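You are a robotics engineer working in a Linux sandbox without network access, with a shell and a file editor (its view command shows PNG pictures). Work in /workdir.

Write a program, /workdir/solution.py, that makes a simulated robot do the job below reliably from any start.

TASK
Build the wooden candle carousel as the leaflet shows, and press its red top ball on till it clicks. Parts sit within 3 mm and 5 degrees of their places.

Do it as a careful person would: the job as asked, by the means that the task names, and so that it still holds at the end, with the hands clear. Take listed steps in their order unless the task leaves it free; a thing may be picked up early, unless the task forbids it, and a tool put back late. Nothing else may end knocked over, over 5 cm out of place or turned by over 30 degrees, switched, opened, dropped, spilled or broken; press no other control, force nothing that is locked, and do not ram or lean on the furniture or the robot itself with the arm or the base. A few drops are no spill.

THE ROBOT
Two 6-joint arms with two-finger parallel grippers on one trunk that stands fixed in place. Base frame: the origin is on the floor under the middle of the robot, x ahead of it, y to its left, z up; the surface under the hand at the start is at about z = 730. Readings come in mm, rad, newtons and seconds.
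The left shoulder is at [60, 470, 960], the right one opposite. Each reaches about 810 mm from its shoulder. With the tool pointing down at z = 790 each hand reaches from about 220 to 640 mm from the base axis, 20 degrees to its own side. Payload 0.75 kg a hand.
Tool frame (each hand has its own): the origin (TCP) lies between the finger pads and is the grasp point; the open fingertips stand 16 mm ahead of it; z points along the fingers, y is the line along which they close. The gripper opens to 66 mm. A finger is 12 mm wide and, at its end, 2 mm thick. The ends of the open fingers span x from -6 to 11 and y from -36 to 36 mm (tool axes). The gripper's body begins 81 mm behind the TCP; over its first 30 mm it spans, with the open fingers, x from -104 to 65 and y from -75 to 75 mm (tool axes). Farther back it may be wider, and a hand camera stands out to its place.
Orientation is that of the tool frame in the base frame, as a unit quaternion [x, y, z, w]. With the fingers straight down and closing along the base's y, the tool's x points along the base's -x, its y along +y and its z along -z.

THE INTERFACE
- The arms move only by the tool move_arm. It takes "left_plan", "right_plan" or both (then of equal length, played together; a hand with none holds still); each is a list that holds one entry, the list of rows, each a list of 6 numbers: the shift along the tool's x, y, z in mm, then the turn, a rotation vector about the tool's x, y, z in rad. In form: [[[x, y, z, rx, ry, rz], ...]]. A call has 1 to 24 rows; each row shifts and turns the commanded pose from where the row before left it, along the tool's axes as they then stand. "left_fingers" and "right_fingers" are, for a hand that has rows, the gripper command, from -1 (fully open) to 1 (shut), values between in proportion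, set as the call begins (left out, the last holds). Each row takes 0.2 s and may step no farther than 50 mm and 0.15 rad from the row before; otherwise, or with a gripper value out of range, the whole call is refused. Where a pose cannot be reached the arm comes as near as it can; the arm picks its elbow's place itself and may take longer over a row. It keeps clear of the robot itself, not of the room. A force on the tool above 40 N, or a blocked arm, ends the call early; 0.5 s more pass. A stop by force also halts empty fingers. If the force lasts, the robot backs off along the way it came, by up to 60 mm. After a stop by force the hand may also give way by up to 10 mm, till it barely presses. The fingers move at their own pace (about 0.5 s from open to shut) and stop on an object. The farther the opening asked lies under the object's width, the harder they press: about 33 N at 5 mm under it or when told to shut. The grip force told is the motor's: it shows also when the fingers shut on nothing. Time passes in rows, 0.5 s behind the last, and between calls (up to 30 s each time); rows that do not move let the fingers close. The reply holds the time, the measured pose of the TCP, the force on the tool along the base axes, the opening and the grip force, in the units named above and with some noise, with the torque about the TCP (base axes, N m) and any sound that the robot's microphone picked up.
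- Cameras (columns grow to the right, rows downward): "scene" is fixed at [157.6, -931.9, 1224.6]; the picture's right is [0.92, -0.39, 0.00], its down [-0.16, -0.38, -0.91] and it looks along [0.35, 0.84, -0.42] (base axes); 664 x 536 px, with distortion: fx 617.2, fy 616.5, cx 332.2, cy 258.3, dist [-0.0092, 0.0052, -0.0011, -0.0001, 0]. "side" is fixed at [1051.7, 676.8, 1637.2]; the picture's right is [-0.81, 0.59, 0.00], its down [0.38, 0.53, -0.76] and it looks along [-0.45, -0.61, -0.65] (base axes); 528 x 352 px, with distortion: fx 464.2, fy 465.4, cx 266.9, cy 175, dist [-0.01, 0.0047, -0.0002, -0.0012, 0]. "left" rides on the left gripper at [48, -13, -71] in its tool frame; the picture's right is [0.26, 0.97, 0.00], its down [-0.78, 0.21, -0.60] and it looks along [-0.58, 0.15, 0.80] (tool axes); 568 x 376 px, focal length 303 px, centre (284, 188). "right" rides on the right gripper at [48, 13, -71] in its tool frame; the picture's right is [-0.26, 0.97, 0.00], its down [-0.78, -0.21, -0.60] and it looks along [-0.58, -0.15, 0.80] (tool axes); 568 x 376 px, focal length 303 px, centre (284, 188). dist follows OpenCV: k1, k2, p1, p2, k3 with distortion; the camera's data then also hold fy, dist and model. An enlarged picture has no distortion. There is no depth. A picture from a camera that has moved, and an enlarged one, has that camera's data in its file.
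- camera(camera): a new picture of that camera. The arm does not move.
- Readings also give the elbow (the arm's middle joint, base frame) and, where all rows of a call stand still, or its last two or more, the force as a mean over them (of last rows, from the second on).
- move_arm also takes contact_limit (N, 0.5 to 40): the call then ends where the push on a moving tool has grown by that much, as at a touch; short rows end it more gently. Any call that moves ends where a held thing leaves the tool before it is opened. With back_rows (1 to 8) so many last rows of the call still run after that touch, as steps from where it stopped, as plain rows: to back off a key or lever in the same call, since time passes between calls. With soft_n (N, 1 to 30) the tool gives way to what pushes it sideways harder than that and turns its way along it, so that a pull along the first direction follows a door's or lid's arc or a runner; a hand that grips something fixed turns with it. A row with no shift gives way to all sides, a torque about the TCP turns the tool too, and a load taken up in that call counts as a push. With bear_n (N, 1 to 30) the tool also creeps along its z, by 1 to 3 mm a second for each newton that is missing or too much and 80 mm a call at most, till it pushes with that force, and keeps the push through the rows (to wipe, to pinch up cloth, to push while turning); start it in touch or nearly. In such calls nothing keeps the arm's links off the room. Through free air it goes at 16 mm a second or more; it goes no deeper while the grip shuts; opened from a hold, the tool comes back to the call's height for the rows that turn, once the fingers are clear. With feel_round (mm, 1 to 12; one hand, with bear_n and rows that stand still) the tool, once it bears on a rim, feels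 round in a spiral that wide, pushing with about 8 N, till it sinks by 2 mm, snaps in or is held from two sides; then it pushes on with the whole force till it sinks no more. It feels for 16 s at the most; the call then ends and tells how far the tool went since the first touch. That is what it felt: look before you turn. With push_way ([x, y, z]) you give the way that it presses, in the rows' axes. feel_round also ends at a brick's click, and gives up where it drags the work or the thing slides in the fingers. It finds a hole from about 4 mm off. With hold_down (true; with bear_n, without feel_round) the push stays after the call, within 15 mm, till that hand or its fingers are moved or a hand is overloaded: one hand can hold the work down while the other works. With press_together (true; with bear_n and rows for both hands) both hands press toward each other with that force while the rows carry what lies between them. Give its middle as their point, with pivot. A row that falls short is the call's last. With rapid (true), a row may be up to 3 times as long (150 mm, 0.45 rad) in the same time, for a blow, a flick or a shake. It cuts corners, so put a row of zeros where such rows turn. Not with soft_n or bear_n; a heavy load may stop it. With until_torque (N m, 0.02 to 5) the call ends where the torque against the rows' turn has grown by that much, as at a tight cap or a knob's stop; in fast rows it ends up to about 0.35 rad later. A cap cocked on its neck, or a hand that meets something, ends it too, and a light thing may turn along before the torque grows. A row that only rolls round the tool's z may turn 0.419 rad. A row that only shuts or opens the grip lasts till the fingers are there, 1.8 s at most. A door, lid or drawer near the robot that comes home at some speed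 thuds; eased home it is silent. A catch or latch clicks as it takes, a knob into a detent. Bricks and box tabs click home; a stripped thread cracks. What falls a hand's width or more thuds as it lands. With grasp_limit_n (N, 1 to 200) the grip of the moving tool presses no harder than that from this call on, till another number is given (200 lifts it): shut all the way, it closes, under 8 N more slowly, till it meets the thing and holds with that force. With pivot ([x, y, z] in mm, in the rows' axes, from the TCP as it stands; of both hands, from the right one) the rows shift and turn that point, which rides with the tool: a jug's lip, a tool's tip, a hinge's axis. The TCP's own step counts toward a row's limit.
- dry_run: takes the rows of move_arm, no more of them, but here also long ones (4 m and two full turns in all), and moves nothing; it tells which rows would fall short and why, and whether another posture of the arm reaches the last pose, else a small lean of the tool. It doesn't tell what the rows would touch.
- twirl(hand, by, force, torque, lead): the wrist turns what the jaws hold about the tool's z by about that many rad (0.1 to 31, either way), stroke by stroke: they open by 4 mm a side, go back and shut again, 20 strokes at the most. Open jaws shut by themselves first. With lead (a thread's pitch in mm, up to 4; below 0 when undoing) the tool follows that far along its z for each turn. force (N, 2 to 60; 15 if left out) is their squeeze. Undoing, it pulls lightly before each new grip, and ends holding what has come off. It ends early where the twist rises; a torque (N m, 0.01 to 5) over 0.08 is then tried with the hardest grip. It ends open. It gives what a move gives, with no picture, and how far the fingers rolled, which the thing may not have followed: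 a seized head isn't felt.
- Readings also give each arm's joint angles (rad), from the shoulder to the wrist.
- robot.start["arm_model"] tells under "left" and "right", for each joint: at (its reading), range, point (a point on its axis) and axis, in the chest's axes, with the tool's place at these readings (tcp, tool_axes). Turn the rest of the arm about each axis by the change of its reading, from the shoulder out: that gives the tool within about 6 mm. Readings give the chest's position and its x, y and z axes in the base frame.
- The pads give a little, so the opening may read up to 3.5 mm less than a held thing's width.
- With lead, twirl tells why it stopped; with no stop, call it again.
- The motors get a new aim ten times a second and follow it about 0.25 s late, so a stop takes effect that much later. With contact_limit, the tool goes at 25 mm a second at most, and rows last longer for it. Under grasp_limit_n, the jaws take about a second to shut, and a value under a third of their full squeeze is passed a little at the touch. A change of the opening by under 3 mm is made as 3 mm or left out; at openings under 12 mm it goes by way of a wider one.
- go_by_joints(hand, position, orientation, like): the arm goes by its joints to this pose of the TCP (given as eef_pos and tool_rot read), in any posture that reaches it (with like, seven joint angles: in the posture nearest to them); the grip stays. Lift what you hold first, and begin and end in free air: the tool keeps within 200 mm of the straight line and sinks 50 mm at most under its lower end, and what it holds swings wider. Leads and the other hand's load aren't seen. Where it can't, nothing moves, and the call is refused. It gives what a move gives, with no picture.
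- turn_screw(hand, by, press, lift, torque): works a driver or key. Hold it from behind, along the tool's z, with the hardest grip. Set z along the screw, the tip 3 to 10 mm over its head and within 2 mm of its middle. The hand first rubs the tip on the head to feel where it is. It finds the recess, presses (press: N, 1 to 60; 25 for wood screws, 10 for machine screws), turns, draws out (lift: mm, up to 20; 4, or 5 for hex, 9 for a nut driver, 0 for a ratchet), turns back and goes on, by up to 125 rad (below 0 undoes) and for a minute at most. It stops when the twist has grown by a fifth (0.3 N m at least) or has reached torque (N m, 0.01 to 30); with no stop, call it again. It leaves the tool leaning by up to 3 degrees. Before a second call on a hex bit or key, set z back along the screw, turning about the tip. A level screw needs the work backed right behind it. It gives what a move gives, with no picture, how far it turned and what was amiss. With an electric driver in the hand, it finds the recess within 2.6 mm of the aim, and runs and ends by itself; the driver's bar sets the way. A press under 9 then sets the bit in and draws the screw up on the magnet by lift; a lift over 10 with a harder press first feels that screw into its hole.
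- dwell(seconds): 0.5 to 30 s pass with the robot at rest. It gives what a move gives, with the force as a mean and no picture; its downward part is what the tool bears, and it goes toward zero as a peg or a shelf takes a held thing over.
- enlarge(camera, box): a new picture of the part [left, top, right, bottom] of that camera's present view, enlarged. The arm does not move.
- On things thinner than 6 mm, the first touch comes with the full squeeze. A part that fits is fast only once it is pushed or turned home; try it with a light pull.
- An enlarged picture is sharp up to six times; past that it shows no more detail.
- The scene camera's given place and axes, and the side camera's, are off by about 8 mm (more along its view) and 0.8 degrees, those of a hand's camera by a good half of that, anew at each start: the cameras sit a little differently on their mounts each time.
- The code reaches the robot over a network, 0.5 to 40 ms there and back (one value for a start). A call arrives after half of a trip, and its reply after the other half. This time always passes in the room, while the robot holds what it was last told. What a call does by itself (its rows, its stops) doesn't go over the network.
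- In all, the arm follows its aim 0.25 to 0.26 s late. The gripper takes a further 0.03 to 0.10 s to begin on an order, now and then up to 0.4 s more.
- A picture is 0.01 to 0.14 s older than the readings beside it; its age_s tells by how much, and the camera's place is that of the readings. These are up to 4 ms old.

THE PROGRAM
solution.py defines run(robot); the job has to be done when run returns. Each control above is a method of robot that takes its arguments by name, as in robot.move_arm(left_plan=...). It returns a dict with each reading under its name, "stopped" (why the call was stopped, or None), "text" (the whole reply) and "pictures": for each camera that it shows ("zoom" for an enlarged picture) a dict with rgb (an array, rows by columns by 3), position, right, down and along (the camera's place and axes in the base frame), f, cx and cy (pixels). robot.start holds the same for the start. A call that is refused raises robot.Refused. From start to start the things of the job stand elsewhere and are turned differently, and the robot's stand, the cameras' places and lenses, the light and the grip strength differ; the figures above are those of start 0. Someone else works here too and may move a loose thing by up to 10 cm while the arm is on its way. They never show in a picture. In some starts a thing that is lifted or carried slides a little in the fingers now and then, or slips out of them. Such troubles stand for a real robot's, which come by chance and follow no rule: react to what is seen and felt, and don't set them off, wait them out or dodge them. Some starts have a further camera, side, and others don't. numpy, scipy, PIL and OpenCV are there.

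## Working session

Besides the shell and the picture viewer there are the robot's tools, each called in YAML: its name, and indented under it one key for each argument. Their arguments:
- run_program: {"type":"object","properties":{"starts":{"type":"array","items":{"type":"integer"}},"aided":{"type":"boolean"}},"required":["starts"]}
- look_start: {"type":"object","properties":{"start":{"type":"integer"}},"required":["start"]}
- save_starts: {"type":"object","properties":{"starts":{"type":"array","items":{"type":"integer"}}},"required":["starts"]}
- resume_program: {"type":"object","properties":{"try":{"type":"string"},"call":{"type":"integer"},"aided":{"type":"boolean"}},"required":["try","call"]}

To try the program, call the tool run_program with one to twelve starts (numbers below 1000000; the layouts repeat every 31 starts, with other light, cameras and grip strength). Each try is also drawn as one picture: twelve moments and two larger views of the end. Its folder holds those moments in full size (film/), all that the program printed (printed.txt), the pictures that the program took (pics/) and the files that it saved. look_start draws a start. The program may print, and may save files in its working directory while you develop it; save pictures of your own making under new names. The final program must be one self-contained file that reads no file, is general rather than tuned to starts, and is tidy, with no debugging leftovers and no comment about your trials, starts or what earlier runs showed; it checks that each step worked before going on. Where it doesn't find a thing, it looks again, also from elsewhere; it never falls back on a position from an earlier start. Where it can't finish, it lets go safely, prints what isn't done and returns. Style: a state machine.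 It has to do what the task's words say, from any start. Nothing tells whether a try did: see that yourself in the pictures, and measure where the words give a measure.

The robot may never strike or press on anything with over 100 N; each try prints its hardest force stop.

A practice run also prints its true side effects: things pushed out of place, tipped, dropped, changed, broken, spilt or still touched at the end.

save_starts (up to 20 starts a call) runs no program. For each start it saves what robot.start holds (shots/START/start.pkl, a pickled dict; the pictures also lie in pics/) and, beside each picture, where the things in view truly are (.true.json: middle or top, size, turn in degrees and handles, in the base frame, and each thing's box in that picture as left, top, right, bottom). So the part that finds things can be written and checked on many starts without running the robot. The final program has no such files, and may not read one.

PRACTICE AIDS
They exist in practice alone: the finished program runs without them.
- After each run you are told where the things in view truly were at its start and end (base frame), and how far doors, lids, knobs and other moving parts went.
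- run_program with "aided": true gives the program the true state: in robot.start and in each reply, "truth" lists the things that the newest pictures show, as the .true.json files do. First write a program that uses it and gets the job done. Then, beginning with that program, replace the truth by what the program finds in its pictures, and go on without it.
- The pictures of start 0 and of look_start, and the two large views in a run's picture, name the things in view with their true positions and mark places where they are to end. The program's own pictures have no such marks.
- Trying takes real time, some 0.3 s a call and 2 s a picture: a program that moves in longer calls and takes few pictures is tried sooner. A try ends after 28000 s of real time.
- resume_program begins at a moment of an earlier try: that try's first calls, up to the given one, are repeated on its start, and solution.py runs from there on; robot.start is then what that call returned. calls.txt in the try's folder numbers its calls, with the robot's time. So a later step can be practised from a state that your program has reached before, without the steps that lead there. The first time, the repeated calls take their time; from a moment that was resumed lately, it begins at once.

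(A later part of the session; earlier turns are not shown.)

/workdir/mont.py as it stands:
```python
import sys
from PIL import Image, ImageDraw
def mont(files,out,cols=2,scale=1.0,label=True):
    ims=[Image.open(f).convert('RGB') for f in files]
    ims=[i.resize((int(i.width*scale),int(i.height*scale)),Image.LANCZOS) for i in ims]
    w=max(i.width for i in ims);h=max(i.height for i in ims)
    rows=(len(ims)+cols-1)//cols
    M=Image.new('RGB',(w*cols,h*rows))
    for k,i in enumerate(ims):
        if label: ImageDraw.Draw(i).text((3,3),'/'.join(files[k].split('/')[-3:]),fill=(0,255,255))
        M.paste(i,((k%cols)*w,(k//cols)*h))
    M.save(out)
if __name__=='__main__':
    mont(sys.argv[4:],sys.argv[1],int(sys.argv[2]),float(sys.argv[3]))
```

View /workdir/tmp/a.png

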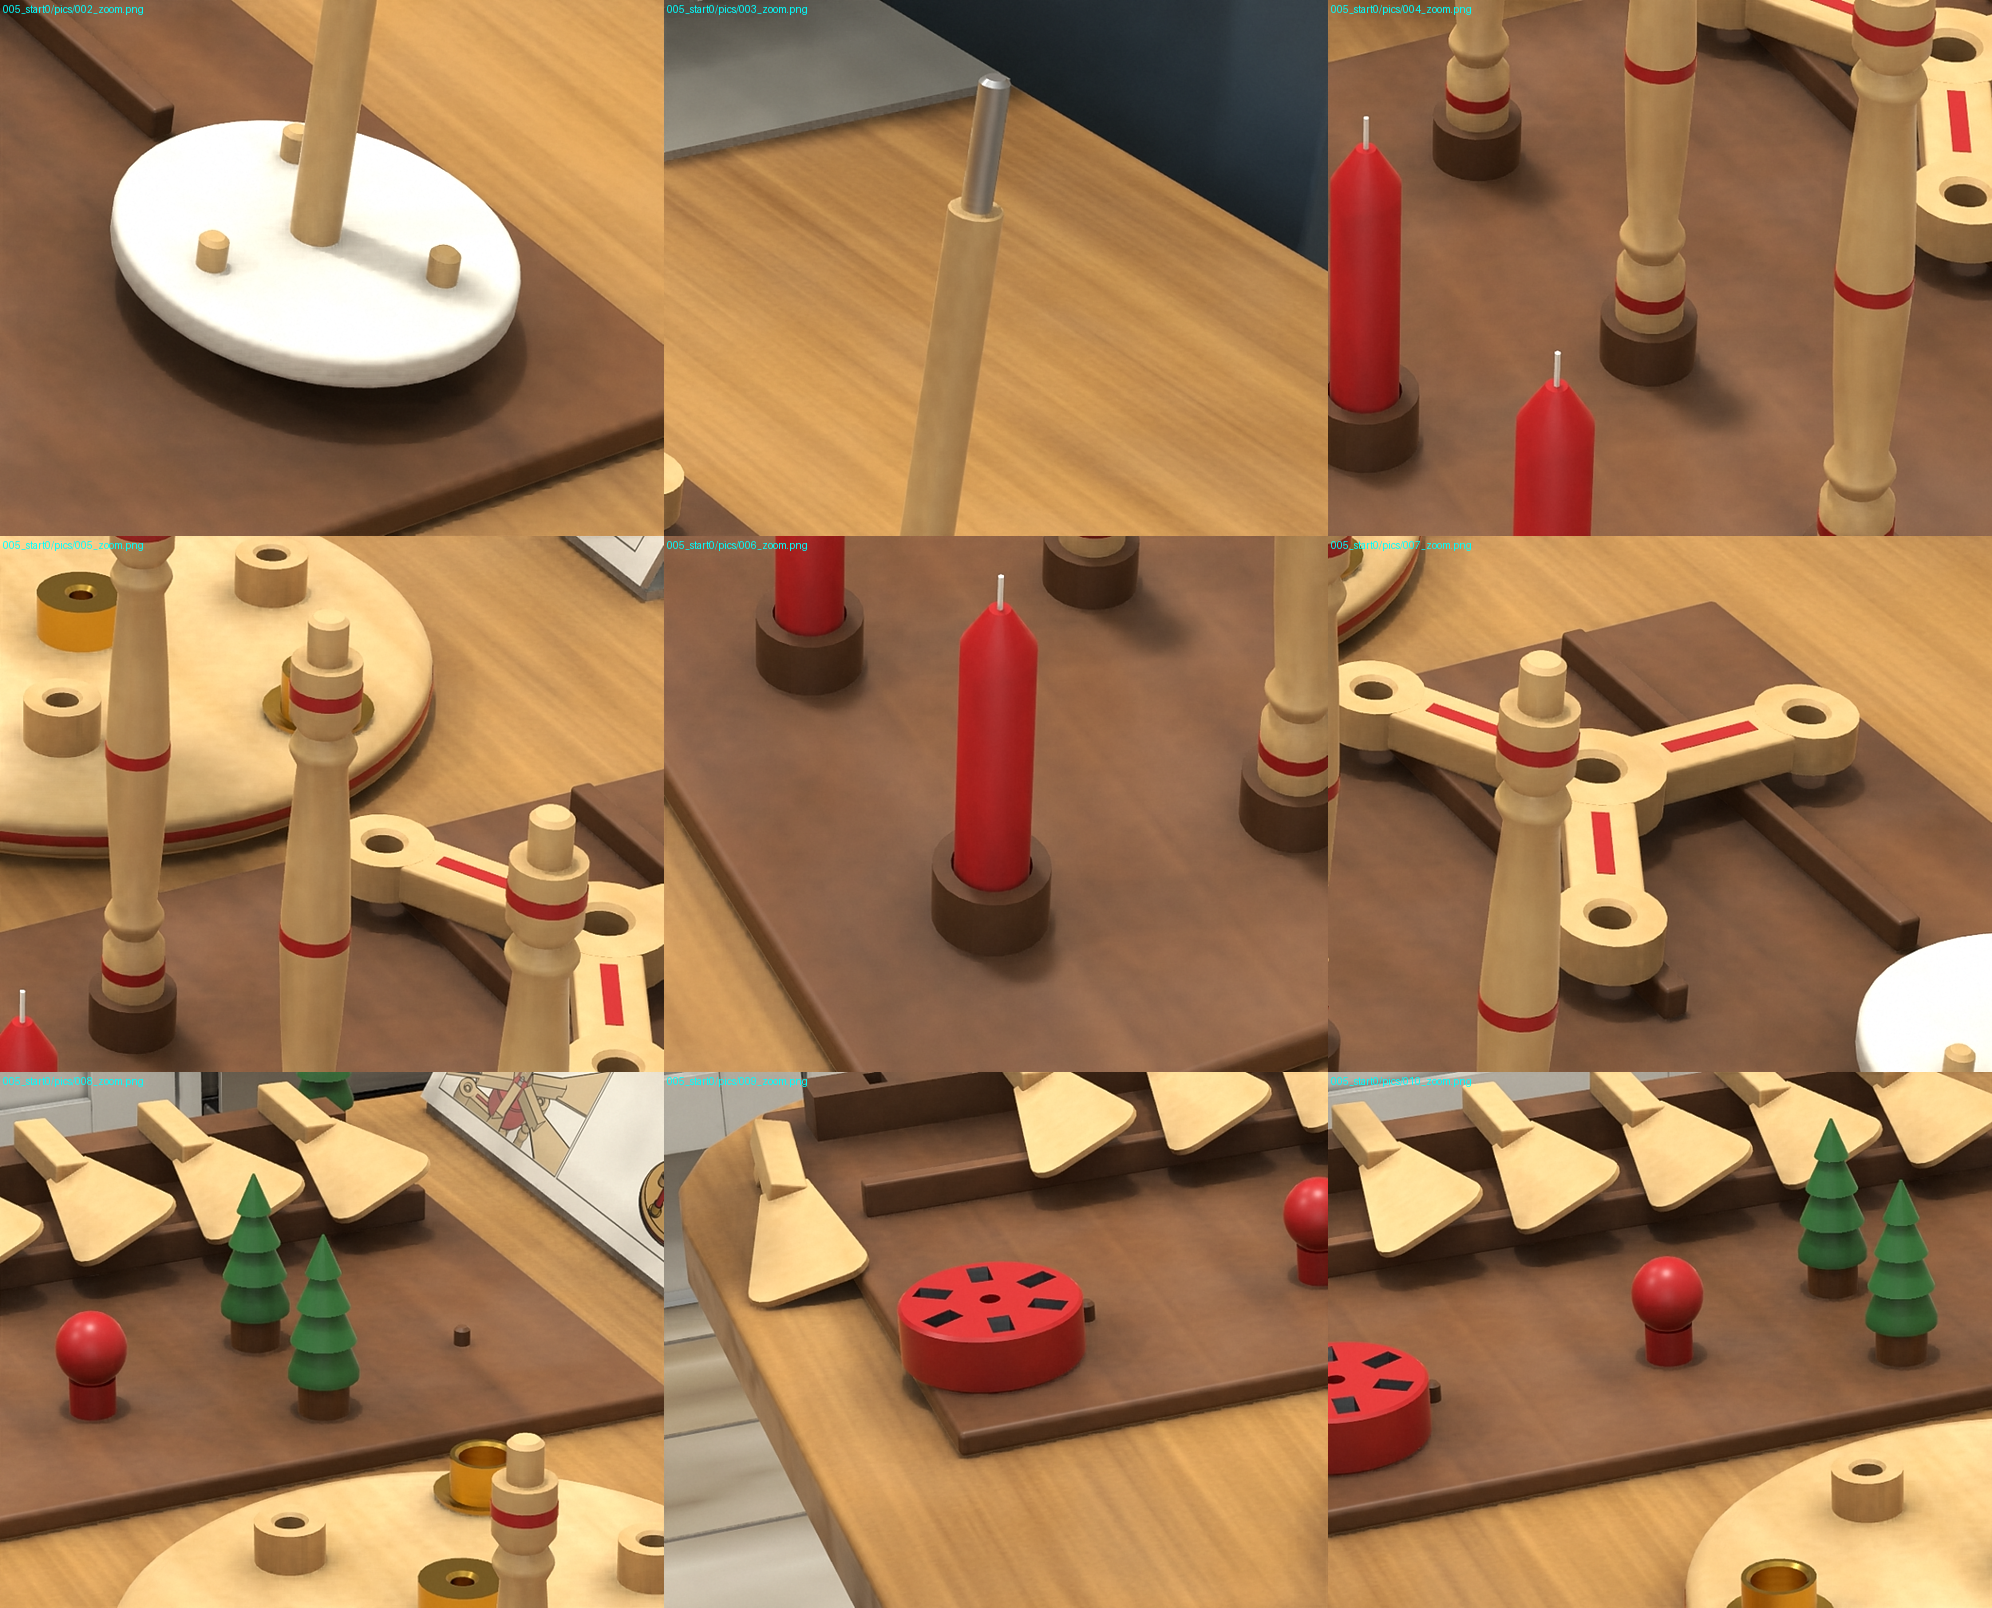

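View /workdir/tmp/b.png

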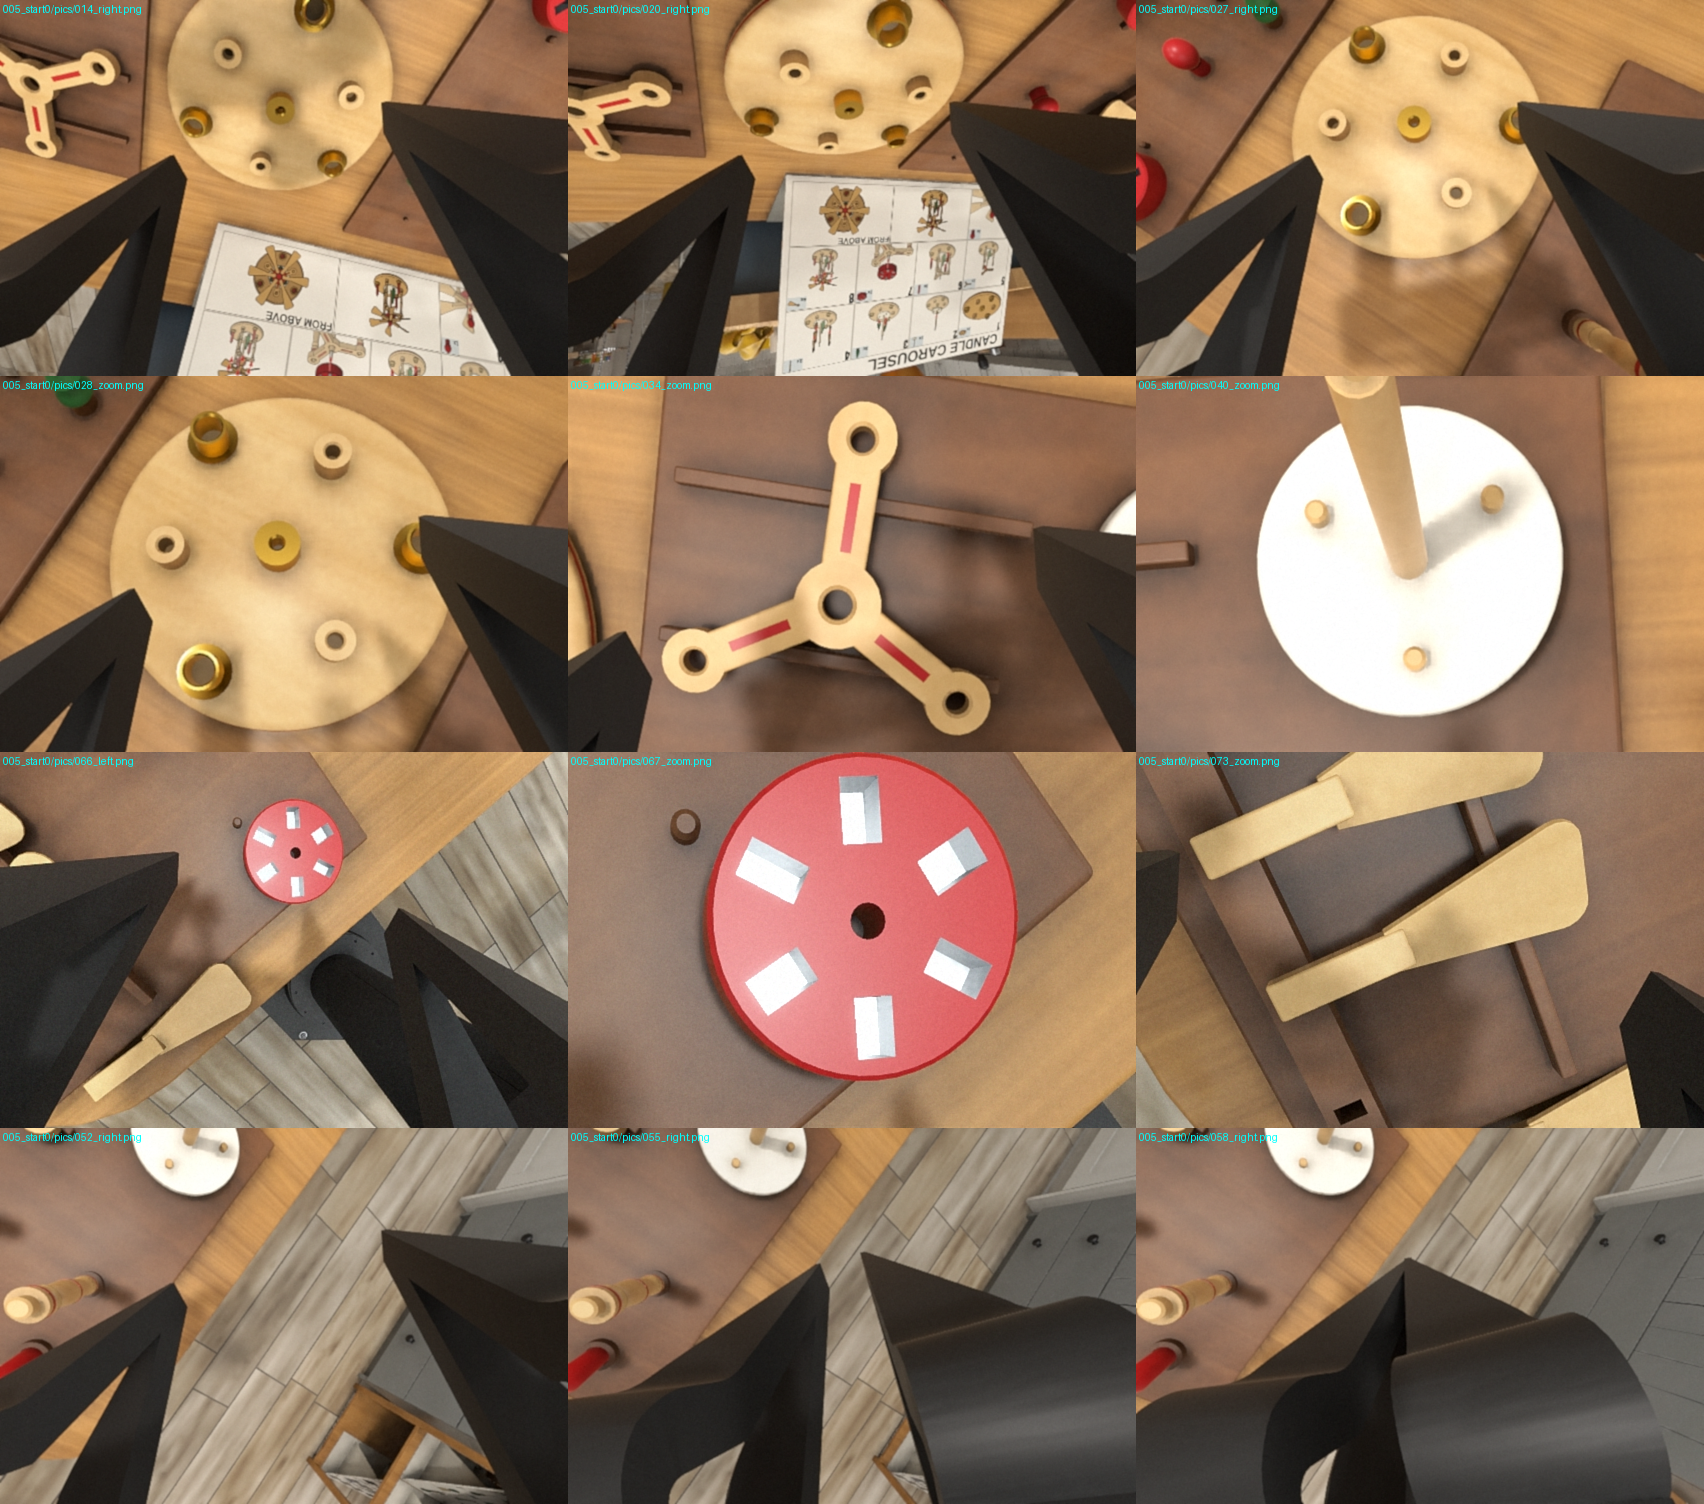

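```bash
cd /workdir; cat > dev/a_geom.py <<'E'
"""Builds the wooden candle carousel with two arms, guided by their cameras."""
import cv2
import numpy as np
from scipy.spatial.transform import Rotation

X, Y, Z = np.eye(3)
DEG = np.pi / 180
HANDS = ("left", "right")


# ---------------------------------------------------------------- geometry

def unit(v):
    v = np.asarray(v, float)
    return v / np.maximum(np.linalg.norm(v, axis=-1, keepdims=True), 1e-12)


def turn(rotvec):
    """Rotation matrix of one rotation vector, or of each of many."""
    return Rotation.from_rotvec(rotvec).as_matrix()


def rotvec(R):
    return Rotation.from_matrix(R).as_rotvec()


def pose(p=(0, 0, 0), R=np.eye(3)):
    p, R = np.asarray(p, float), np.asarray(R, float)
    T = np.zeros(np.broadcast_shapes(p.shape[:-1], R.shape[:-2]) + (4, 4))
    T[..., :3, :3], T[..., :3, 3], T[..., 3, 3] = R, p, 1
    return T


def inv(T):
    Rt = np.swapaxes(T[..., :3, :3], -1, -2)
    return pose(-(Rt @ T[..., :3, 3:])[..., 0], Rt)


def apply(T, points):
    return np.asarray(points, float) @ T[:3, :3].T + T[:3, 3]


def shifted(T, d):
    return pose(T[..., :3, 3] + d, T[..., :3, :3])


def spin(angle):
    return pose(R=turn(np.multiply.outer(angle, Z)))


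def nudged(T, step, about):
    """T shifted by step[:3] and turned by step[3:] about a point, all in world axes."""
    R = turn(step[..., 3:])
    return pose(about + step[..., :3] - R @ about, R) @ T


def step_between(A, B, about):
    """The step for which nudged(A, step, about) is B."""
    D = B @ inv(A)
    return np.r_[apply(D, about) - about, rotvec(D[:3, :3])]


def swing(a, b):
    """The shortest rotation that takes direction a to direction b."""
    axis = np.cross(a, b)
    if np.linalg.norm(axis) < 1e-9:
        axis = np.cross(a, [0.36, 0.48, 0.8]) * 1e-9
    return turn(unit(axis * 1e6) * np.arctan2(np.linalg.norm(axis), np.dot(a, b)))


def angle_between(a, b):
    return np.arccos(np.clip(np.sum(unit(a) * unit(b), -1), -1, 1))


def wrap(angle, period=2 * np.pi):
    return (angle + period / 2) % period - period / 2


def heading(T):
    return np.arctan2(T[..., 1, 0], T[..., 0, 0])


def polar(radius, angle, z=0.0):
    return np.array([radius * np.cos(angle), radius * np.sin(angle), z])


# ---------------------------------------------------------------- kinematics
# Joints: waist, shoulder, elbow, forearm roll, wrist pitch, wrist roll. The left
# arm's readings are mirrored on input, so that one set of formulas serves both.

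UPPER_ARM, UPPER_BEND, FOREARM, HAND_LENGTH = 305.94, 0.19740, 300.0, 199.7
Q_MIN = np.array([-3.054, -1.815, 0.035, -3.054, -1.832, -3.054])
Q_MAX = np.array([3.054, 1.221, 3.106, 3.054, 2.199, 3.054])
MIRROR = {"left": np.array([-1, 1, 1, -1, 1, -1]), "right": np.ones(6)}


def axis_turn(axis, angle):
    c, s = np.cos(angle), np.sin(angle)
    i, j = (axis + 1) % 3, (axis + 2) % 3
    R = np.zeros(np.shape(angle) + (3, 3))
    R[..., axis, axis], R[..., i, i], R[..., j, j], R[..., j, i], R[..., i, j] = 1, c, c, s, -s
    return R


def chain(shoulder, q):
    """Tool pose, joint points and joint axes at the angles q (one posture or many)."""
    q = np.moveaxis(np.asarray(q, float), -1, 0)
    waist = axis_turn(2, q[0])
    elbow = shoulder + UPPER_ARM * (waist @ axis_turn(1, q[1] + UPPER_BEND))[..., 2]
    fore = waist @ axis_turn(1, q[1] + q[2] - np.pi / 2)
    wrist = elbow + FOREARM * fore[..., 0]
    rolled = fore @ axis_turn(0, q[3])
    R = rolled @ axis_turn(1, q[4]) @ axis_turn(0, q[5]) @ axis_turn(1, np.pi / 2)
    root = shoulder + 0 * elbow
    points = np.stack([root, root, elbow, wrist, wrist, wrist], -2)
    axes = np.stack([waist[..., 2], waist[..., 1], waist[..., 1], fore[..., 0], rolled[..., 1], R[..., 2]], -2)
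    return pose(wrist + HAND_LENGTH * R[..., 2], R), points, axes


def forward(shoulder, q):
    return chain(shoulder, q)[0]


def jacobian(shoulder, q):
    T, points, axes = chain(shoulder, q)
    return np.vstack([np.cross(axes, T[:3, 3] - points).T, axes.T])


def inverse(shoulder, T, wrist_sign=1):
    """Joint angles for tool poses, with the wrist bent to the given side; NaN if out of reach."""
    d = T[..., :3, 3] - HAND_LENGTH * T[..., :3, 2] - shoulder
    reach = np.linalg.norm(d, axis=-1)
    with np.errstate(invalid="ignore"):
        at_shoulder = np.arccos((UPPER_ARM ** 2 + reach ** 2 - FOREARM ** 2) / (2 * UPPER_ARM * reach))
        at_elbow = np.arccos((UPPER_ARM ** 2 + FOREARM ** 2 - reach ** 2) / (2 * UPPER_ARM * FOREARM))
    q0 = np.arctan2(d[..., 1], d[..., 0])
    q1 = np.arccos(d[..., 2] / reach) - at_shoulder - UPPER_BEND
    q2 = np.pi - at_elbow + UPPER_BEND
    fore = axis_turn(2, q0) @ axis_turn(1, q1 + q2 - np.pi / 2)
    M = np.swapaxes(fore, -1, -2) @ T[..., :3, :3] @ axis_turn(1, -np.pi / 2)
    s = wrist_sign
    q3 = np.arctan2(s * M[..., 1, 0], -s * M[..., 2, 0])
    q4 = s * np.arccos(np.clip(M[..., 0, 0], -1, 1))
    q5 = np.arctan2(s * M[..., 0, 1], s * M[..., 0, 2])
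    return np.stack([q0, q1, q2, q3, q4, q5], -1)
E
cat > dev/exp_lib.py <<'E'

import time, os, pickle
def rd(r,h): return pose(r[h+'_eef_pos'],Rotation.from_quat(r[h+'_tool_rot']).as_matrix())
SH={'left':np.array([60,470,960.]),'right':np.array([60,-470,960.])}
def aim(h,p,tilt,roll=0,az=None):
    p=np.array(p,float)
    if az is None: az=np.degrees(np.arctan2(p[1]-SH[h][1],p[0]-SH[h][0]))
    return pose(p,turn(Z*az*DEG)@turn(Y*(180-tilt)*DEG)@turn(Z*roll*DEG))
def qread(r,h):
    q0=np.delete(r[h+'_joint angles'],2)*MIRROR[h];q=q0.copy();T=rd(r,h)
    for _ in range(2):
        F=forward(SH[h],q);w=np.r_[[1/0.08]*3,[1/0.0007]*3]
        A=np.vstack([jacobian(SH[h],q)*w[:,None],np.eye(6)/0.0006]);b=np.r_[step_between(F,T,F[:3,3])*w,(q0-q)/0.0006]
        q=q+np.linalg.lstsq(A,b,rcond=None)[0]
    return q
class XX:
    def __init__(s,robot):
        s.r=robot;s.last=robot.start;s.qc={h:qread(robot.start,h) for h in SH};s.log=[]
    def goq(s,h,q,step=35,ang=0.13,still=1,quiet=False,**k):
        q0=s.qc[h];n=1
        while True:
            P=forward(SH[h],np.linspace(q0,q,n+1));D=inv(P[:-1])@P[1:]
            rows=np.c_[D[:,:3,3],rotvec(D[:,:3,:3])]
            if np.linalg.norm(rows[:,:3],axis=1).max()<step and np.linalg.norm(rows[:,3:],axis=1).max()<ang: break
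            n+=1
        rows=rows.tolist()+[[0.]*6]*still
        while rows:
            s.last=s.r.move_arm(**{h+'_plan':[rows[:24]]},**k);rows=rows[24:]
            extra=[l for l in s.last['text'].split('\n') if not l.startswith(('left_','right_','time_s','chest')) and 'joints allow' not in l]
            if extra: print('EXTRA',extra)
        s.qc[h]=np.array(q);s.q=qread(s.last,h)
        if not quiet: print(h,'qerr mrad',((s.q-q)*1000).round(1),'q',s.q.round(2),'t',s.last['time_s'])
    def go(s,h,T,**k):
        qs=[inverse(SH[h],T,sg) for sg in (1,-1)]
        qs=[q for q in qs if np.all((q>Q_MIN)&(q<Q_MAX))]
        if not qs: print('unreachable',T[:3,3]);return False
        s.goq(h,min(qs,key=lambda q:abs(q[3])),**k);return True
    def pic(s,c,box=None,tag=''):
        r=s.r.camera(camera=c) if box is None else s.r.enlarge(camera=c,box=[int(b) for b in box])
        p=r['pictures']['zoom' if box is not None else c]
        s.log.append(dict(tag=tag,cam=c,pic=p,read={k:v for k,v in s.last.items() if k!='pictures'},qc=dict(s.qc),truth=r.get('truth')))
        return p
    def save(s): pickle.dump(s.log,open('log.pkl','wb'))
def proj(p,P):
    d=np.array(P,float)-p['position'];z=d@p['along']
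    return np.array([p['cx']+p['f']*(d@p['right'])/z,p['cy']+p['f']*(d@p['down'])/z]),z
def zoom_at(x,c,p,P,rad,tag=''):
    (u,v),z=proj(p,P);H,W=p['rgb'].shape[:2]
    hh=min(max(rad*p['f']/z,H/12),H/2-1);hw=hh*W/H
    u=np.clip(u,hw,W-hw);v=np.clip(v,hh,H-hh)
    return x.pic(c,[u-hw,v-hh,u+hw,v+hh],tag)
E
cat > dev/t4.py <<'E'
def run(robot):
    np.set_printoptions(suppress=True,linewidth=200)
    x=XX(robot);ps=robot.start['pictures']['scene']
    for h in HANDS:
        q=qread(robot.start,h);T=forward(SH[h],q);print(h,q,step_between(T,rd(robot.start,h),T[:3,3]),inverse(SH[h],T)-q)
    h='right'
    x.go(h,aim(h,[430,-250,950],30))
    q=x.qc[h].copy()
    for d,n in [(0.02,2),(0.002,2),(-0.002,9),(-0.02,2),(0.004,6)]:
        for i in range(n):
            q=q+d;x.goq(h,q,still=0)
    x.goq(h,q,still=10);x.goq(h,q,still=20)
    for az,w in [(67,-1),(-23,-1),(-113,-1),(67,0.5),(20,0.5)]:
        T=aim(h,[400,-360,940],0,0,az=az)
        x.go(h,T,right_fingers=w,still=3);zoom_at(x,'scene',ps,T[:3,3]+[0,0,90],150,'grip');zoom_at(x,'scene',ps,T[:3,3]+[0,0,25],55,'grip');x.pic(h,tag='own')
    x.save()
E
cat dev/a_geom.py dev/exp_lib.py dev/t4.py > solution.py
```

```text
(no output)
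```

run_program:
  starts: [0]

```text
start 0: the program ran to its end; ended at 44 s after 45 calls; force stops 0; side effects: none; picture: runs/006_start0/film.png
truly, at the start (base frame, mm): carousel base middle [535.0, -150.0, 744.0], turned -90.0 degrees; carousel turntable middle [607.0, -468.0, 829.0], turned -90.0 degrees; little fir tree middle [560.0, 57.0, 767.0], turned -90.0 degrees; turned post middle [471.0, -314.0, 811.0], turned -90.0 degrees; small red candle middle [406.0, -314.0, 773.0], turned -90.0 degrees; little fir tree middle [560.0, 2.0, 767.0], turned -90.0 degrees; turned post middle [471.0, -394.0, 811.0], turned -90.0 degrees; small red candle middle [406.0, -394.0, 773.0], turned -90.0 degrees; little fir tree middle [663.0, 241.0, 759.0], turned -114.0 degrees; turned post middle [472.0, -474.0, 811.0], turned -90.0 degrees; small red candle middle [407.0, -474.0, 773.0], turned -90.0 degrees; three-armed top frame middle [593.0, -341.0, 751.0], turned -90.0 degrees; vane hub middle [388.0, 18.0, 747.0], turned 85.0 degrees; wooden vane middle [354.0, 141.0, 738.0], turned -96.0 degrees; wooden vane middle [446.0, 160.0, 756.0], turned -90.0 degrees; wooden vane middle [492.0, 160.0, 756.0], turned -90.0 degrees
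truly, at the end (base frame, mm): carousel base middle [535.0, -150.0, 744.0], turned -90.0 degrees; carousel turntable middle [607.0, -468.0, 829.0], turned -90.0 degrees; little fir tree middle [560.0, 57.0, 767.0], turned -90.0 degrees; turned post middle [471.0, -314.0, 811.0], turned -90.0 degrees; small red candle middle [406.0, -314.0, 773.0], turned -90.0 degrees; little fir tree middle [560.0, 2.0, 767.0], turned -90.0 degrees; turned post middle [471.0, -394.0, 811.0], turned -90.0 degrees; small red candle middle [406.0, -394.0, 773.0], turned -90.0 degrees; little fir tree middle [663.0, 241.0, 759.0], turned -114.0 degrees; turned post middle [472.0, -474.0, 811.0], turned -90.0 degrees; small red candle middle [407.0, -474.0, 773.0], turned -90.0 degrees; three-armed top frame middle [593.0, -341.0, 751.0], turned -90.0 degrees; vane hub middle [388.0, 18.0, 747.0], turned 85.0 degrees; wooden vane middle [354.0, 141.0, 738.0], turned -96.0 degrees; wooden vane middle [446.0, 160.0, 756.0], turned -90.0 degrees; wooden vane middle [492.0, 160.0, 756.0], turned -90.0 degrees
q [0.55 0.03 2.05 0.02 0.59 0.02] t 2.9
right qerr mrad [  0.8 -13.9  -4.5 -10.8  -4.   11.9] q [0.58 0.04 2.07 0.03 0.61 0.05] t 3.7
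right qerr mrad [ -0.9 -12.8  -4.5  -0.2  -4.5   3.3] q [0.58 0.04 2.07 0.04 0.61 0.05] t 4.4
right qerr mrad [ -1.6 -14.3  -1.1  -1.7  -6.1   1.2] q [0.58 0.04 2.07 0.04 0.61 0.05] t 5.2
right qerr mrad [ 1.  -9.6  1.3 -1.2  2.7  6. ] q [0.58 0.04 2.07 0.04 0.62 0.05] t 5.9
right qerr mrad [-0.6 -7.5  2.6  3.9  2.7  0.5] q [0.58 0.04 2.07 0.04 0.62 0.04] t 6.7
right qerr mrad [ 1.3 -5.4  4.5  1.9  3.5  2.1] q [0.58 0.04 2.07 0.04 0.62 0.04] t 7.3
right qerr mrad [ 0.2 -2.7  3.1  3.9  4.3 -1.2] q [0.57 0.04 2.07 0.04 0.62 0.03] t 8.1
right qerr mrad [ 1.3 -1.4  5.8  7.7  3.4 -2.6] q [0.57 0.04 2.07 0.04 0.61 0.03] t 8.8
right qerr mrad [ 2.6  1.2  6.2  2.5 -0.  -1.6] q [0.57 0.04 2.07 0.03 0.61 0.03] t 9.5
right qerr mrad [2.  2.7 4.1 4.5 3.2 1. ] q [0.57 0.04 2.07 0.03 0.61 0.03] t 10.2
right qerr mrad [ 2.6  4.4  4.3 -0.2  5.9  2.8] q [0.57 0.04 2.06 0.03 0.61 0.03] t 10.9
right qerr mrad [ 0.7  6.6  4.3  1.9  3.2 -2. ] q [0.56 0.04 2.06 0.03 0.6  0.02] t 11.6
right qerr mrad [ 1.4 18.1  5.4  6.3  7.4  4.4] q [0.54 0.04 2.04 0.01 0.59 0.01] t 12.3
right qerr mrad [-0.3 18.4  6.9 12.2  6.  -5.4] q [ 0.52  0.02  2.02 -0.    0.57 -0.02] t 13.1
right qerr mrad [-3.8 13.5  2.   6.5 -1.4 -5.6] q [ 0.52  0.01  2.02 -0.    0.56 -0.02] t 13.8
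right qerr mrad [-6.4  9.4 -1.6  9.4 -5.3 -9.3] q [ 0.52  0.01  2.02  0.    0.56 -0.02] t 14.5
right qerr mrad [-2.8  5.5 -2.6 -0.1 -4.2  0.1] q [ 0.53  0.01  2.03 -0.    0.57 -0.  ] t 15.2
right qerr mrad [-2.5  1.3 -5.8  1.9 -3.2 -1.4] q [0.54 0.01 2.03 0.   0.57 0.  ] t 15.9
right qerr mrad [-2.7 -2.5 -3.2 -0.9 -6.9 -2.5] q [0.54 0.01 2.03 0.01 0.57 0.  ] t 16.6
right qerr mrad [-4.1 -6.7 -5.3  7.3 -3.7 -7.5] q [0.54 0.01 2.04 0.02 0.58 0.  ] t 17.3
right qerr mrad [-3.9 -6.8 -3.2  9.3 -3.8 -7.9] q [0.54 0.01 2.04 0.02 0.58 0.  ] t 20.0
right qerr mrad [-3.7 -6.2 -1.5  9.7 -4.  -7.6] q [0.54 0.02 2.04 0.02 0.58 0.  ] t 24.9
right qerr mrad [ -0.5 -10.    5.   10.1  -0.1  -5. ] q [ 0.31  0.06  1.9   0.01  1.18 -0.86] t 27.4
right qerr mrad [-2.7 -8.9  2.5  8.6  0.7 -9.1] q [0.31 0.06 1.9  0.01 1.18 0.71] t 31.1
right qerr mrad [ -2.6  -8.3   1.3   8.6   1.3 -11.2] q [0.31 0.06 1.9  0.01 1.18 2.27] t 34.9
right qerr mrad [-3.6 -6.8  0.9  9.  -2.4 -4.3] q [ 0.31  0.06  1.9   0.01  1.17 -0.86] t 41.6
right qerr mrad [-2.  -6.7  1.1  6.5 -2.  -7.5] q [ 0.31  0.06  1.9   0.01  1.17 -0.04] t 44.2
```

```bash
cd /workdir; d=$(ls -d runs/* | tail -1); head -22 $d/printed.txt | cut -c1-200; python3 mont.py tmp/a.png 3 1 $(ls $d/pics/*zoom.png | sed -n '1p;3p;7p;2p;4p;8p')
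```

```text
left [-0.89223757  0.22106897  1.31844499  0.00006357  1.613857   -0.89010038] [-0.07657427  0.0724539  -0.03813013 -0.0012022  -0.00135268  0.00013301] [ 0. -0.  0.  0. -0.  0.]
right [ 0.64742314  0.23432197  1.3958167  -0.00013017  1.52570915  0.64460636] [-0.12688979 -0.09452463  0.00301131  0.00068285 -0.0013071  -0.00082175] [ 0. -0. -0. -0.  0.  0.]
right qerr mrad [-0.3 16.3 -4.4  3.1  6.2  0.3] q [0.54 0.03 2.03 0.   0.58 0.  ] t 2.2
right qerr mrad [-3.5 -4.  -5.2 -2.4 -3.  -0.4] q [0.55 0.03 2.05 0.02 0.59 0.02] t 2.9
right qerr mrad [  0.8 -13.9  -4.5 -10.8  -4.   11.9] q [0.58 0.04 2.07 0.03 0.61 0.05] t 3.7
right qerr mrad [ -0.9 -12.8  -4.5  -0.2  -4.5   3.3] q [0.58 0.04 2.07 0.04 0.61 0.05] t 4.4
right qerr mrad [ -1.6 -14.3  -1.1  -1.7  -6.1   1.2] q [0.58 0.04 2.07 0.04 0.61 0.05] t 5.2
right qerr mrad [ 1.  -9.6  1.3 -1.2  2.7  6. ] q [0.58 0.04 2.07 0.04 0.62 0.05] t 5.9
right qerr mrad [-0.6 -7.5  2.6  3.9  2.7  0.5] q [0.58 0.04 2.07 0.04 0.62 0.04] t 6.7
right qerr mrad [ 1.3 -5.4  4.5  1.9  3.5  2.1] q [0.58 0.04 2.07 0.04 0.62 0.04] t 7.3
right qerr mrad [ 0.2 -2.7  3.1  3.9  4.3 -1.2] q [0.57 0.04 2.07 0.04 0.62 0.03] t 8.1
right qerr mrad [ 1.3 -1.4  5.8  7.7  3.4 -2.6] q [0.57 0.04 2.07 0.04 0.61 0.03] t 8.8
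right qerr mrad [ 2.6  1.2  6.2  2.5 -0.  -1.6] q [0.57 0.04 2.07 0.03 0.61 0.03] t 9.5
right qerr mrad [2.  2.7 4.1 4.5 3.2 1. ] q [0.57 0.04 2.07 0.03 0.61 0.03] t 10.2
right qerr mrad [ 2.6  4.4  4.3 -0.2  5.9  2.8] q [0.57 0.04 2.06 0.03 0.61 0.03] t 10.9
right qerr mrad [ 0.7  6.6  4.3  1.9  3.2 -2. ] q [0.56 0.04 2.06 0.03 0.6  0.02] t 11.6
right qerr mrad [ 1.4 18.1  5.4  6.3  7.4  4.4] q [0.54 0.04 2.04 0.01 0.59 0.01] t 12.3
right qerr mrad [-0.3 18.4  6.9 12.2  6.  -5.4] q [ 0.52  0.02  2.02 -0.    0.57 -0.02] t 13.1
right qerr mrad [-3.8 13.5  2.   6.5 -1.4 -5.6] q [ 0.52  0.01  2.02 -0.    0.56 -0.02] t 13.8
right qerr mrad [-6.4  9.4 -1.6  9.4 -5.3 -9.3] q [ 0.52  0.01  2.02  0.    0.56 -0.02] t 14.5
right qerr mrad [-2.8  5.5 -2.6 -0.1 -4.2  0.1] q [ 0.53  0.01  2.03 -0.    0.57 -0.  ] t 15.2
right qerr mrad [-2.5  1.3 -5.8  1.9 -3.2 -1.4] q [0.54 0.01 2.03 0.   0.57 0.  ] t 15.9
```

View /workdir/tmp/a.png

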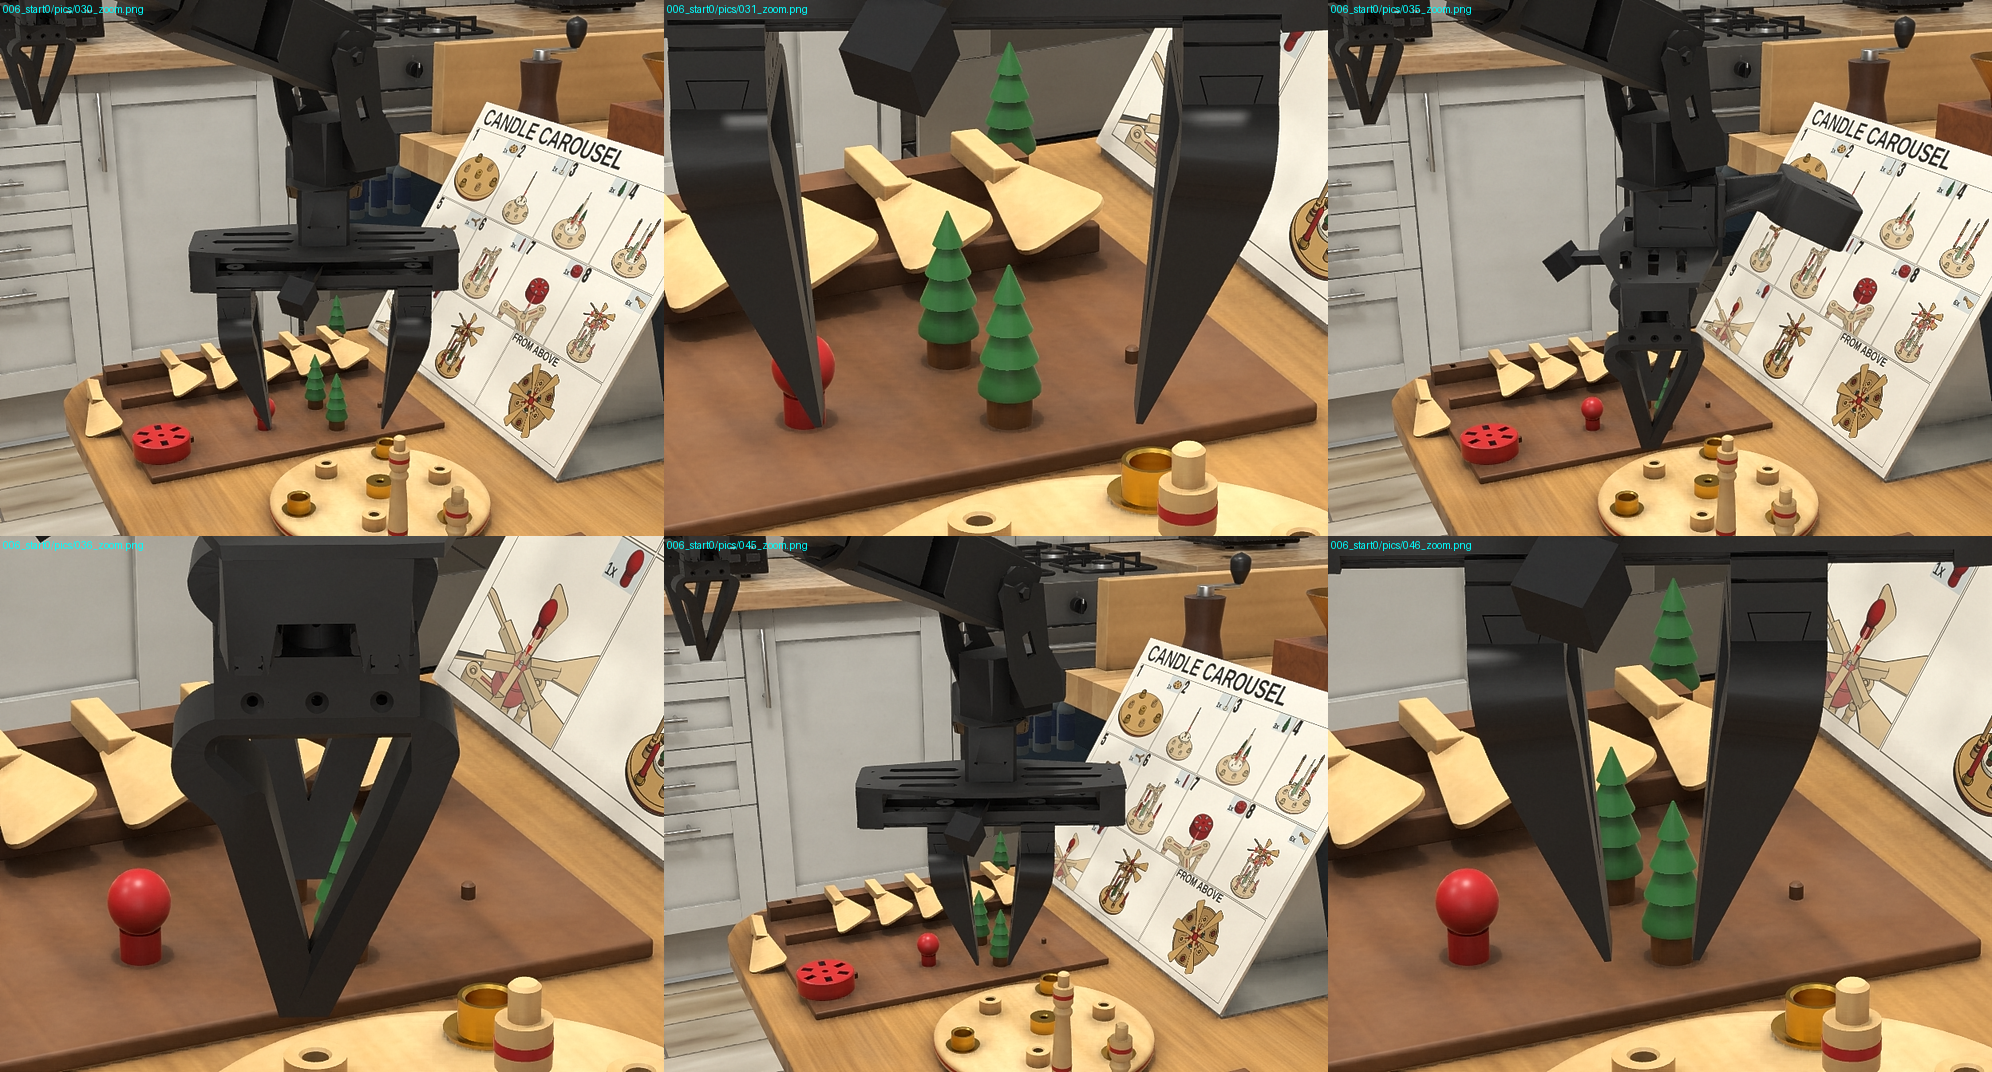

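```bash
cd /workdir; cat > dev/t5.py <<'E'
def run(robot):
    np.set_printoptions(suppress=True,linewidth=200)
    x=XX(robot);rng=np.random.default_rng(0);L=[]
    h='right'
    x.go(h,aim(h,[520,-170,860],15),quiet=True)
    q=x.qc[h].copy()
    for i in range(5): x.goq(h,q,still=1,quiet=True);L.append((q.copy(),x.q,x.last))
    d=np.array([1,1,1,0,1,0])*0.001
    for sg,n in [(1,25),(-1,40)]:
        for i in range(n):
            q=q+sg*d*[1,1.5,-1,0,1,0];x.goq(h,q,still=1,quiet=True);L.append((q.copy(),x.q,x.last))
    for i in range(50):
        q=q+rng.normal(size=6)*[0.003,0.012,0.005,0.005,0.005,0.005];x.goq(h,q,still=1,quiet=True);L.append((q.copy(),x.q,x.last))
    pickle.dump(L,open('walk.pkl','wb'))
E
cat dev/a_geom.py dev/exp_lib.py dev/t5.py > solution.py; python3 -c "import matplotlib; print(matplotlib.__version__)"; python3 -c "import numba"; which gcc cc
```

```text
Traceback (most recent call last):
  File "<string>", line 1, in <module>
    import matplotlib; print(matplotlib.__version__)
    ^^^^^^^^^^^^^^^^^
ModuleNotFoundError: No module named 'matplotlib'
Traceback (most recent call last):
  File "<string>", line 1, in <module>
    import numba
ModuleNotFoundError: No module named 'numba'
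which: no gcc in (/usr/local/sbin:/usr/local/bin:/usr/sbin:/usr/bin:/sbin:/bin)
which: no cc in (/usr/local/sbin:/usr/local/bin:/usr/sbin:/usr/bin:/sbin:/bin)
```

run_program:
  starts: [0]

```text
start 0: the program ran to its end; ended at 111 s after 121 calls; force stops 0; side effects: none; picture: runs/007_start0/film.png
truly, at the start (base frame, mm): carousel base middle [535.0, -150.0, 744.0], turned -90.0 degrees; carousel turntable middle [607.0, -468.0, 829.0], turned -90.0 degrees; little fir tree middle [560.0, 57.0, 767.0], turned -90.0 degrees; turned post middle [471.0, -314.0, 811.0], turned -90.0 degrees; small red candle middle [406.0, -314.0, 773.0], turned -90.0 degrees; little fir tree middle [560.0, 2.0, 767.0], turned -90.0 degrees; turned post middle [471.0, -394.0, 811.0], turned -90.0 degrees; small red candle middle [406.0, -394.0, 773.0], turned -90.0 degrees; little fir tree middle [663.0, 241.0, 759.0], turned -114.0 degrees; turned post middle [472.0, -474.0, 811.0], turned -90.0 degrees; small red candle middle [407.0, -474.0, 773.0], turned -90.0 degrees; three-armed top frame middle [593.0, -341.0, 751.0], turned -90.0 degrees; vane hub middle [388.0, 18.0, 747.0], turned 85.0 degrees; wooden vane middle [354.0, 141.0, 738.0], turned -96.0 degrees; wooden vane middle [446.0, 160.0, 756.0], turned -90.0 degrees; wooden vane middle [492.0, 160.0, 756.0], turned -90.0 degrees
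truly, at the end (base frame, mm): carousel base middle [535.0, -150.0, 744.0], turned -90.0 degrees; carousel turntable middle [607.0, -468.0, 829.0], turned -90.0 degrees; little fir tree middle [560.0, 57.0, 767.0], turned -90.0 degrees; turned post middle [471.0, -314.0, 811.0], turned -90.0 degrees; small red candle middle [406.0, -314.0, 773.0], turned -90.0 degrees; little fir tree middle [560.0, 2.0, 767.0], turned -90.0 degrees; turned post middle [471.0, -394.0, 811.0], turned -90.0 degrees; small red candle middle [406.0, -394.0, 773.0], turned -90.0 degrees; little fir tree middle [663.0, 241.0, 759.0], turned -114.0 degrees; turned post middle [472.0, -474.0, 811.0], turned -90.0 degrees; small red candle middle [407.0, -474.0, 773.0], turned -90.0 degrees; three-armed top frame middle [593.0, -341.0, 751.0], turned -90.0 degrees; vane hub middle [388.0, 18.0, 747.0], turned 85.0 degrees; wooden vane middle [354.0, 141.0, 738.0], turned -96.0 degrees; wooden vane middle [446.0, 160.0, 756.0], turned -90.0 degrees; wooden vane middle [492.0, 160.0, 756.0], turned -90.0 degrees
```

```bash
cd /workdir; cat > plot.py <<'E'
import numpy as np, cv2
COL=[(200,0,0),(0,140,0),(0,0,220),(0,140,200),(160,0,160),(0,0,0),(120,120,120)]
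def plots(panels,out,W=700,H=220,cols=2):
    """panels: list of (title,[series...]); series = y or (x,y) (scatter)"""
    rows=(len(panels)+cols-1)//cols
    M=np.full((rows*H,cols*W,3),255,np.uint8)
    for k,(title,ser) in enumerate(panels):
        S=[(np.asarray(s[0],float),np.asarray(s[1],float),False) if isinstance(s,tuple) else (np.arange(len(s)),np.asarray(s,float),True) for s in ser]
        x0=min(np.nanmin(s[0]) for s in S);x1=max(np.nanmax(s[0]) for s in S);y0=min(np.nanmin(s[1]) for s in S);y1=max(np.nanmax(s[1]) for s in S)
        im=M[(k//cols)*H:(k//cols+1)*H,(k%cols)*W:(k%cols+1)*W]
        f=lambda x,y:(int(10+(x-x0)/(x1-x0+1e-9)*(W-20)),int(H-8-(y-y0)/(y1-y0+1e-9)*(H-30)))
        if y0<0<y1: cv2.line(im,f(x0,0),f(x1,0),(210,210,210))
        for (x,y,line),c in zip(S,COL):
            P=[f(a,b) for a,b in zip(x,y) if np.isfinite(b)]
            for p in P: cv2.circle(im,p,2,c,-1)
            if line:
                for a,b in zip(P,P[1:]): cv2.line(im,a,b,c,1,cv2.LINE_AA)
        cv2.putText(im,'%s x[%.3g,%.3g] y[%.3g,%.3g]'%(title,x0,x1,y0,y1),(5,14),0,0.45,(0,0,0));cv2.rectangle(im,(0,0),(W-1,H-1),(0,0,0))
    cv2.imwrite(out,M)
E
python3 - <<'E'
import pickle,numpy as np
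from plot import plots
L=pickle.load(open('runs/007_start0/walk.pkl','rb'))
c=np.array([l[0] for l in L]);m=np.array([l[1] for l in L])
print(c[0])
plots([('q%d'%j,[(c[:,j]-c[0,j])*1e3,(m[:,j]-c[0,j])*1e3]) for j in range(6)],'tmp/a.png',W=800,H=280)
E
```

```text
[ 5.77901937e-01  6.12956984e-01  1.36198728e+00 -3.54865439e-17
  9.04848999e-01  1.25166817e-16]
```

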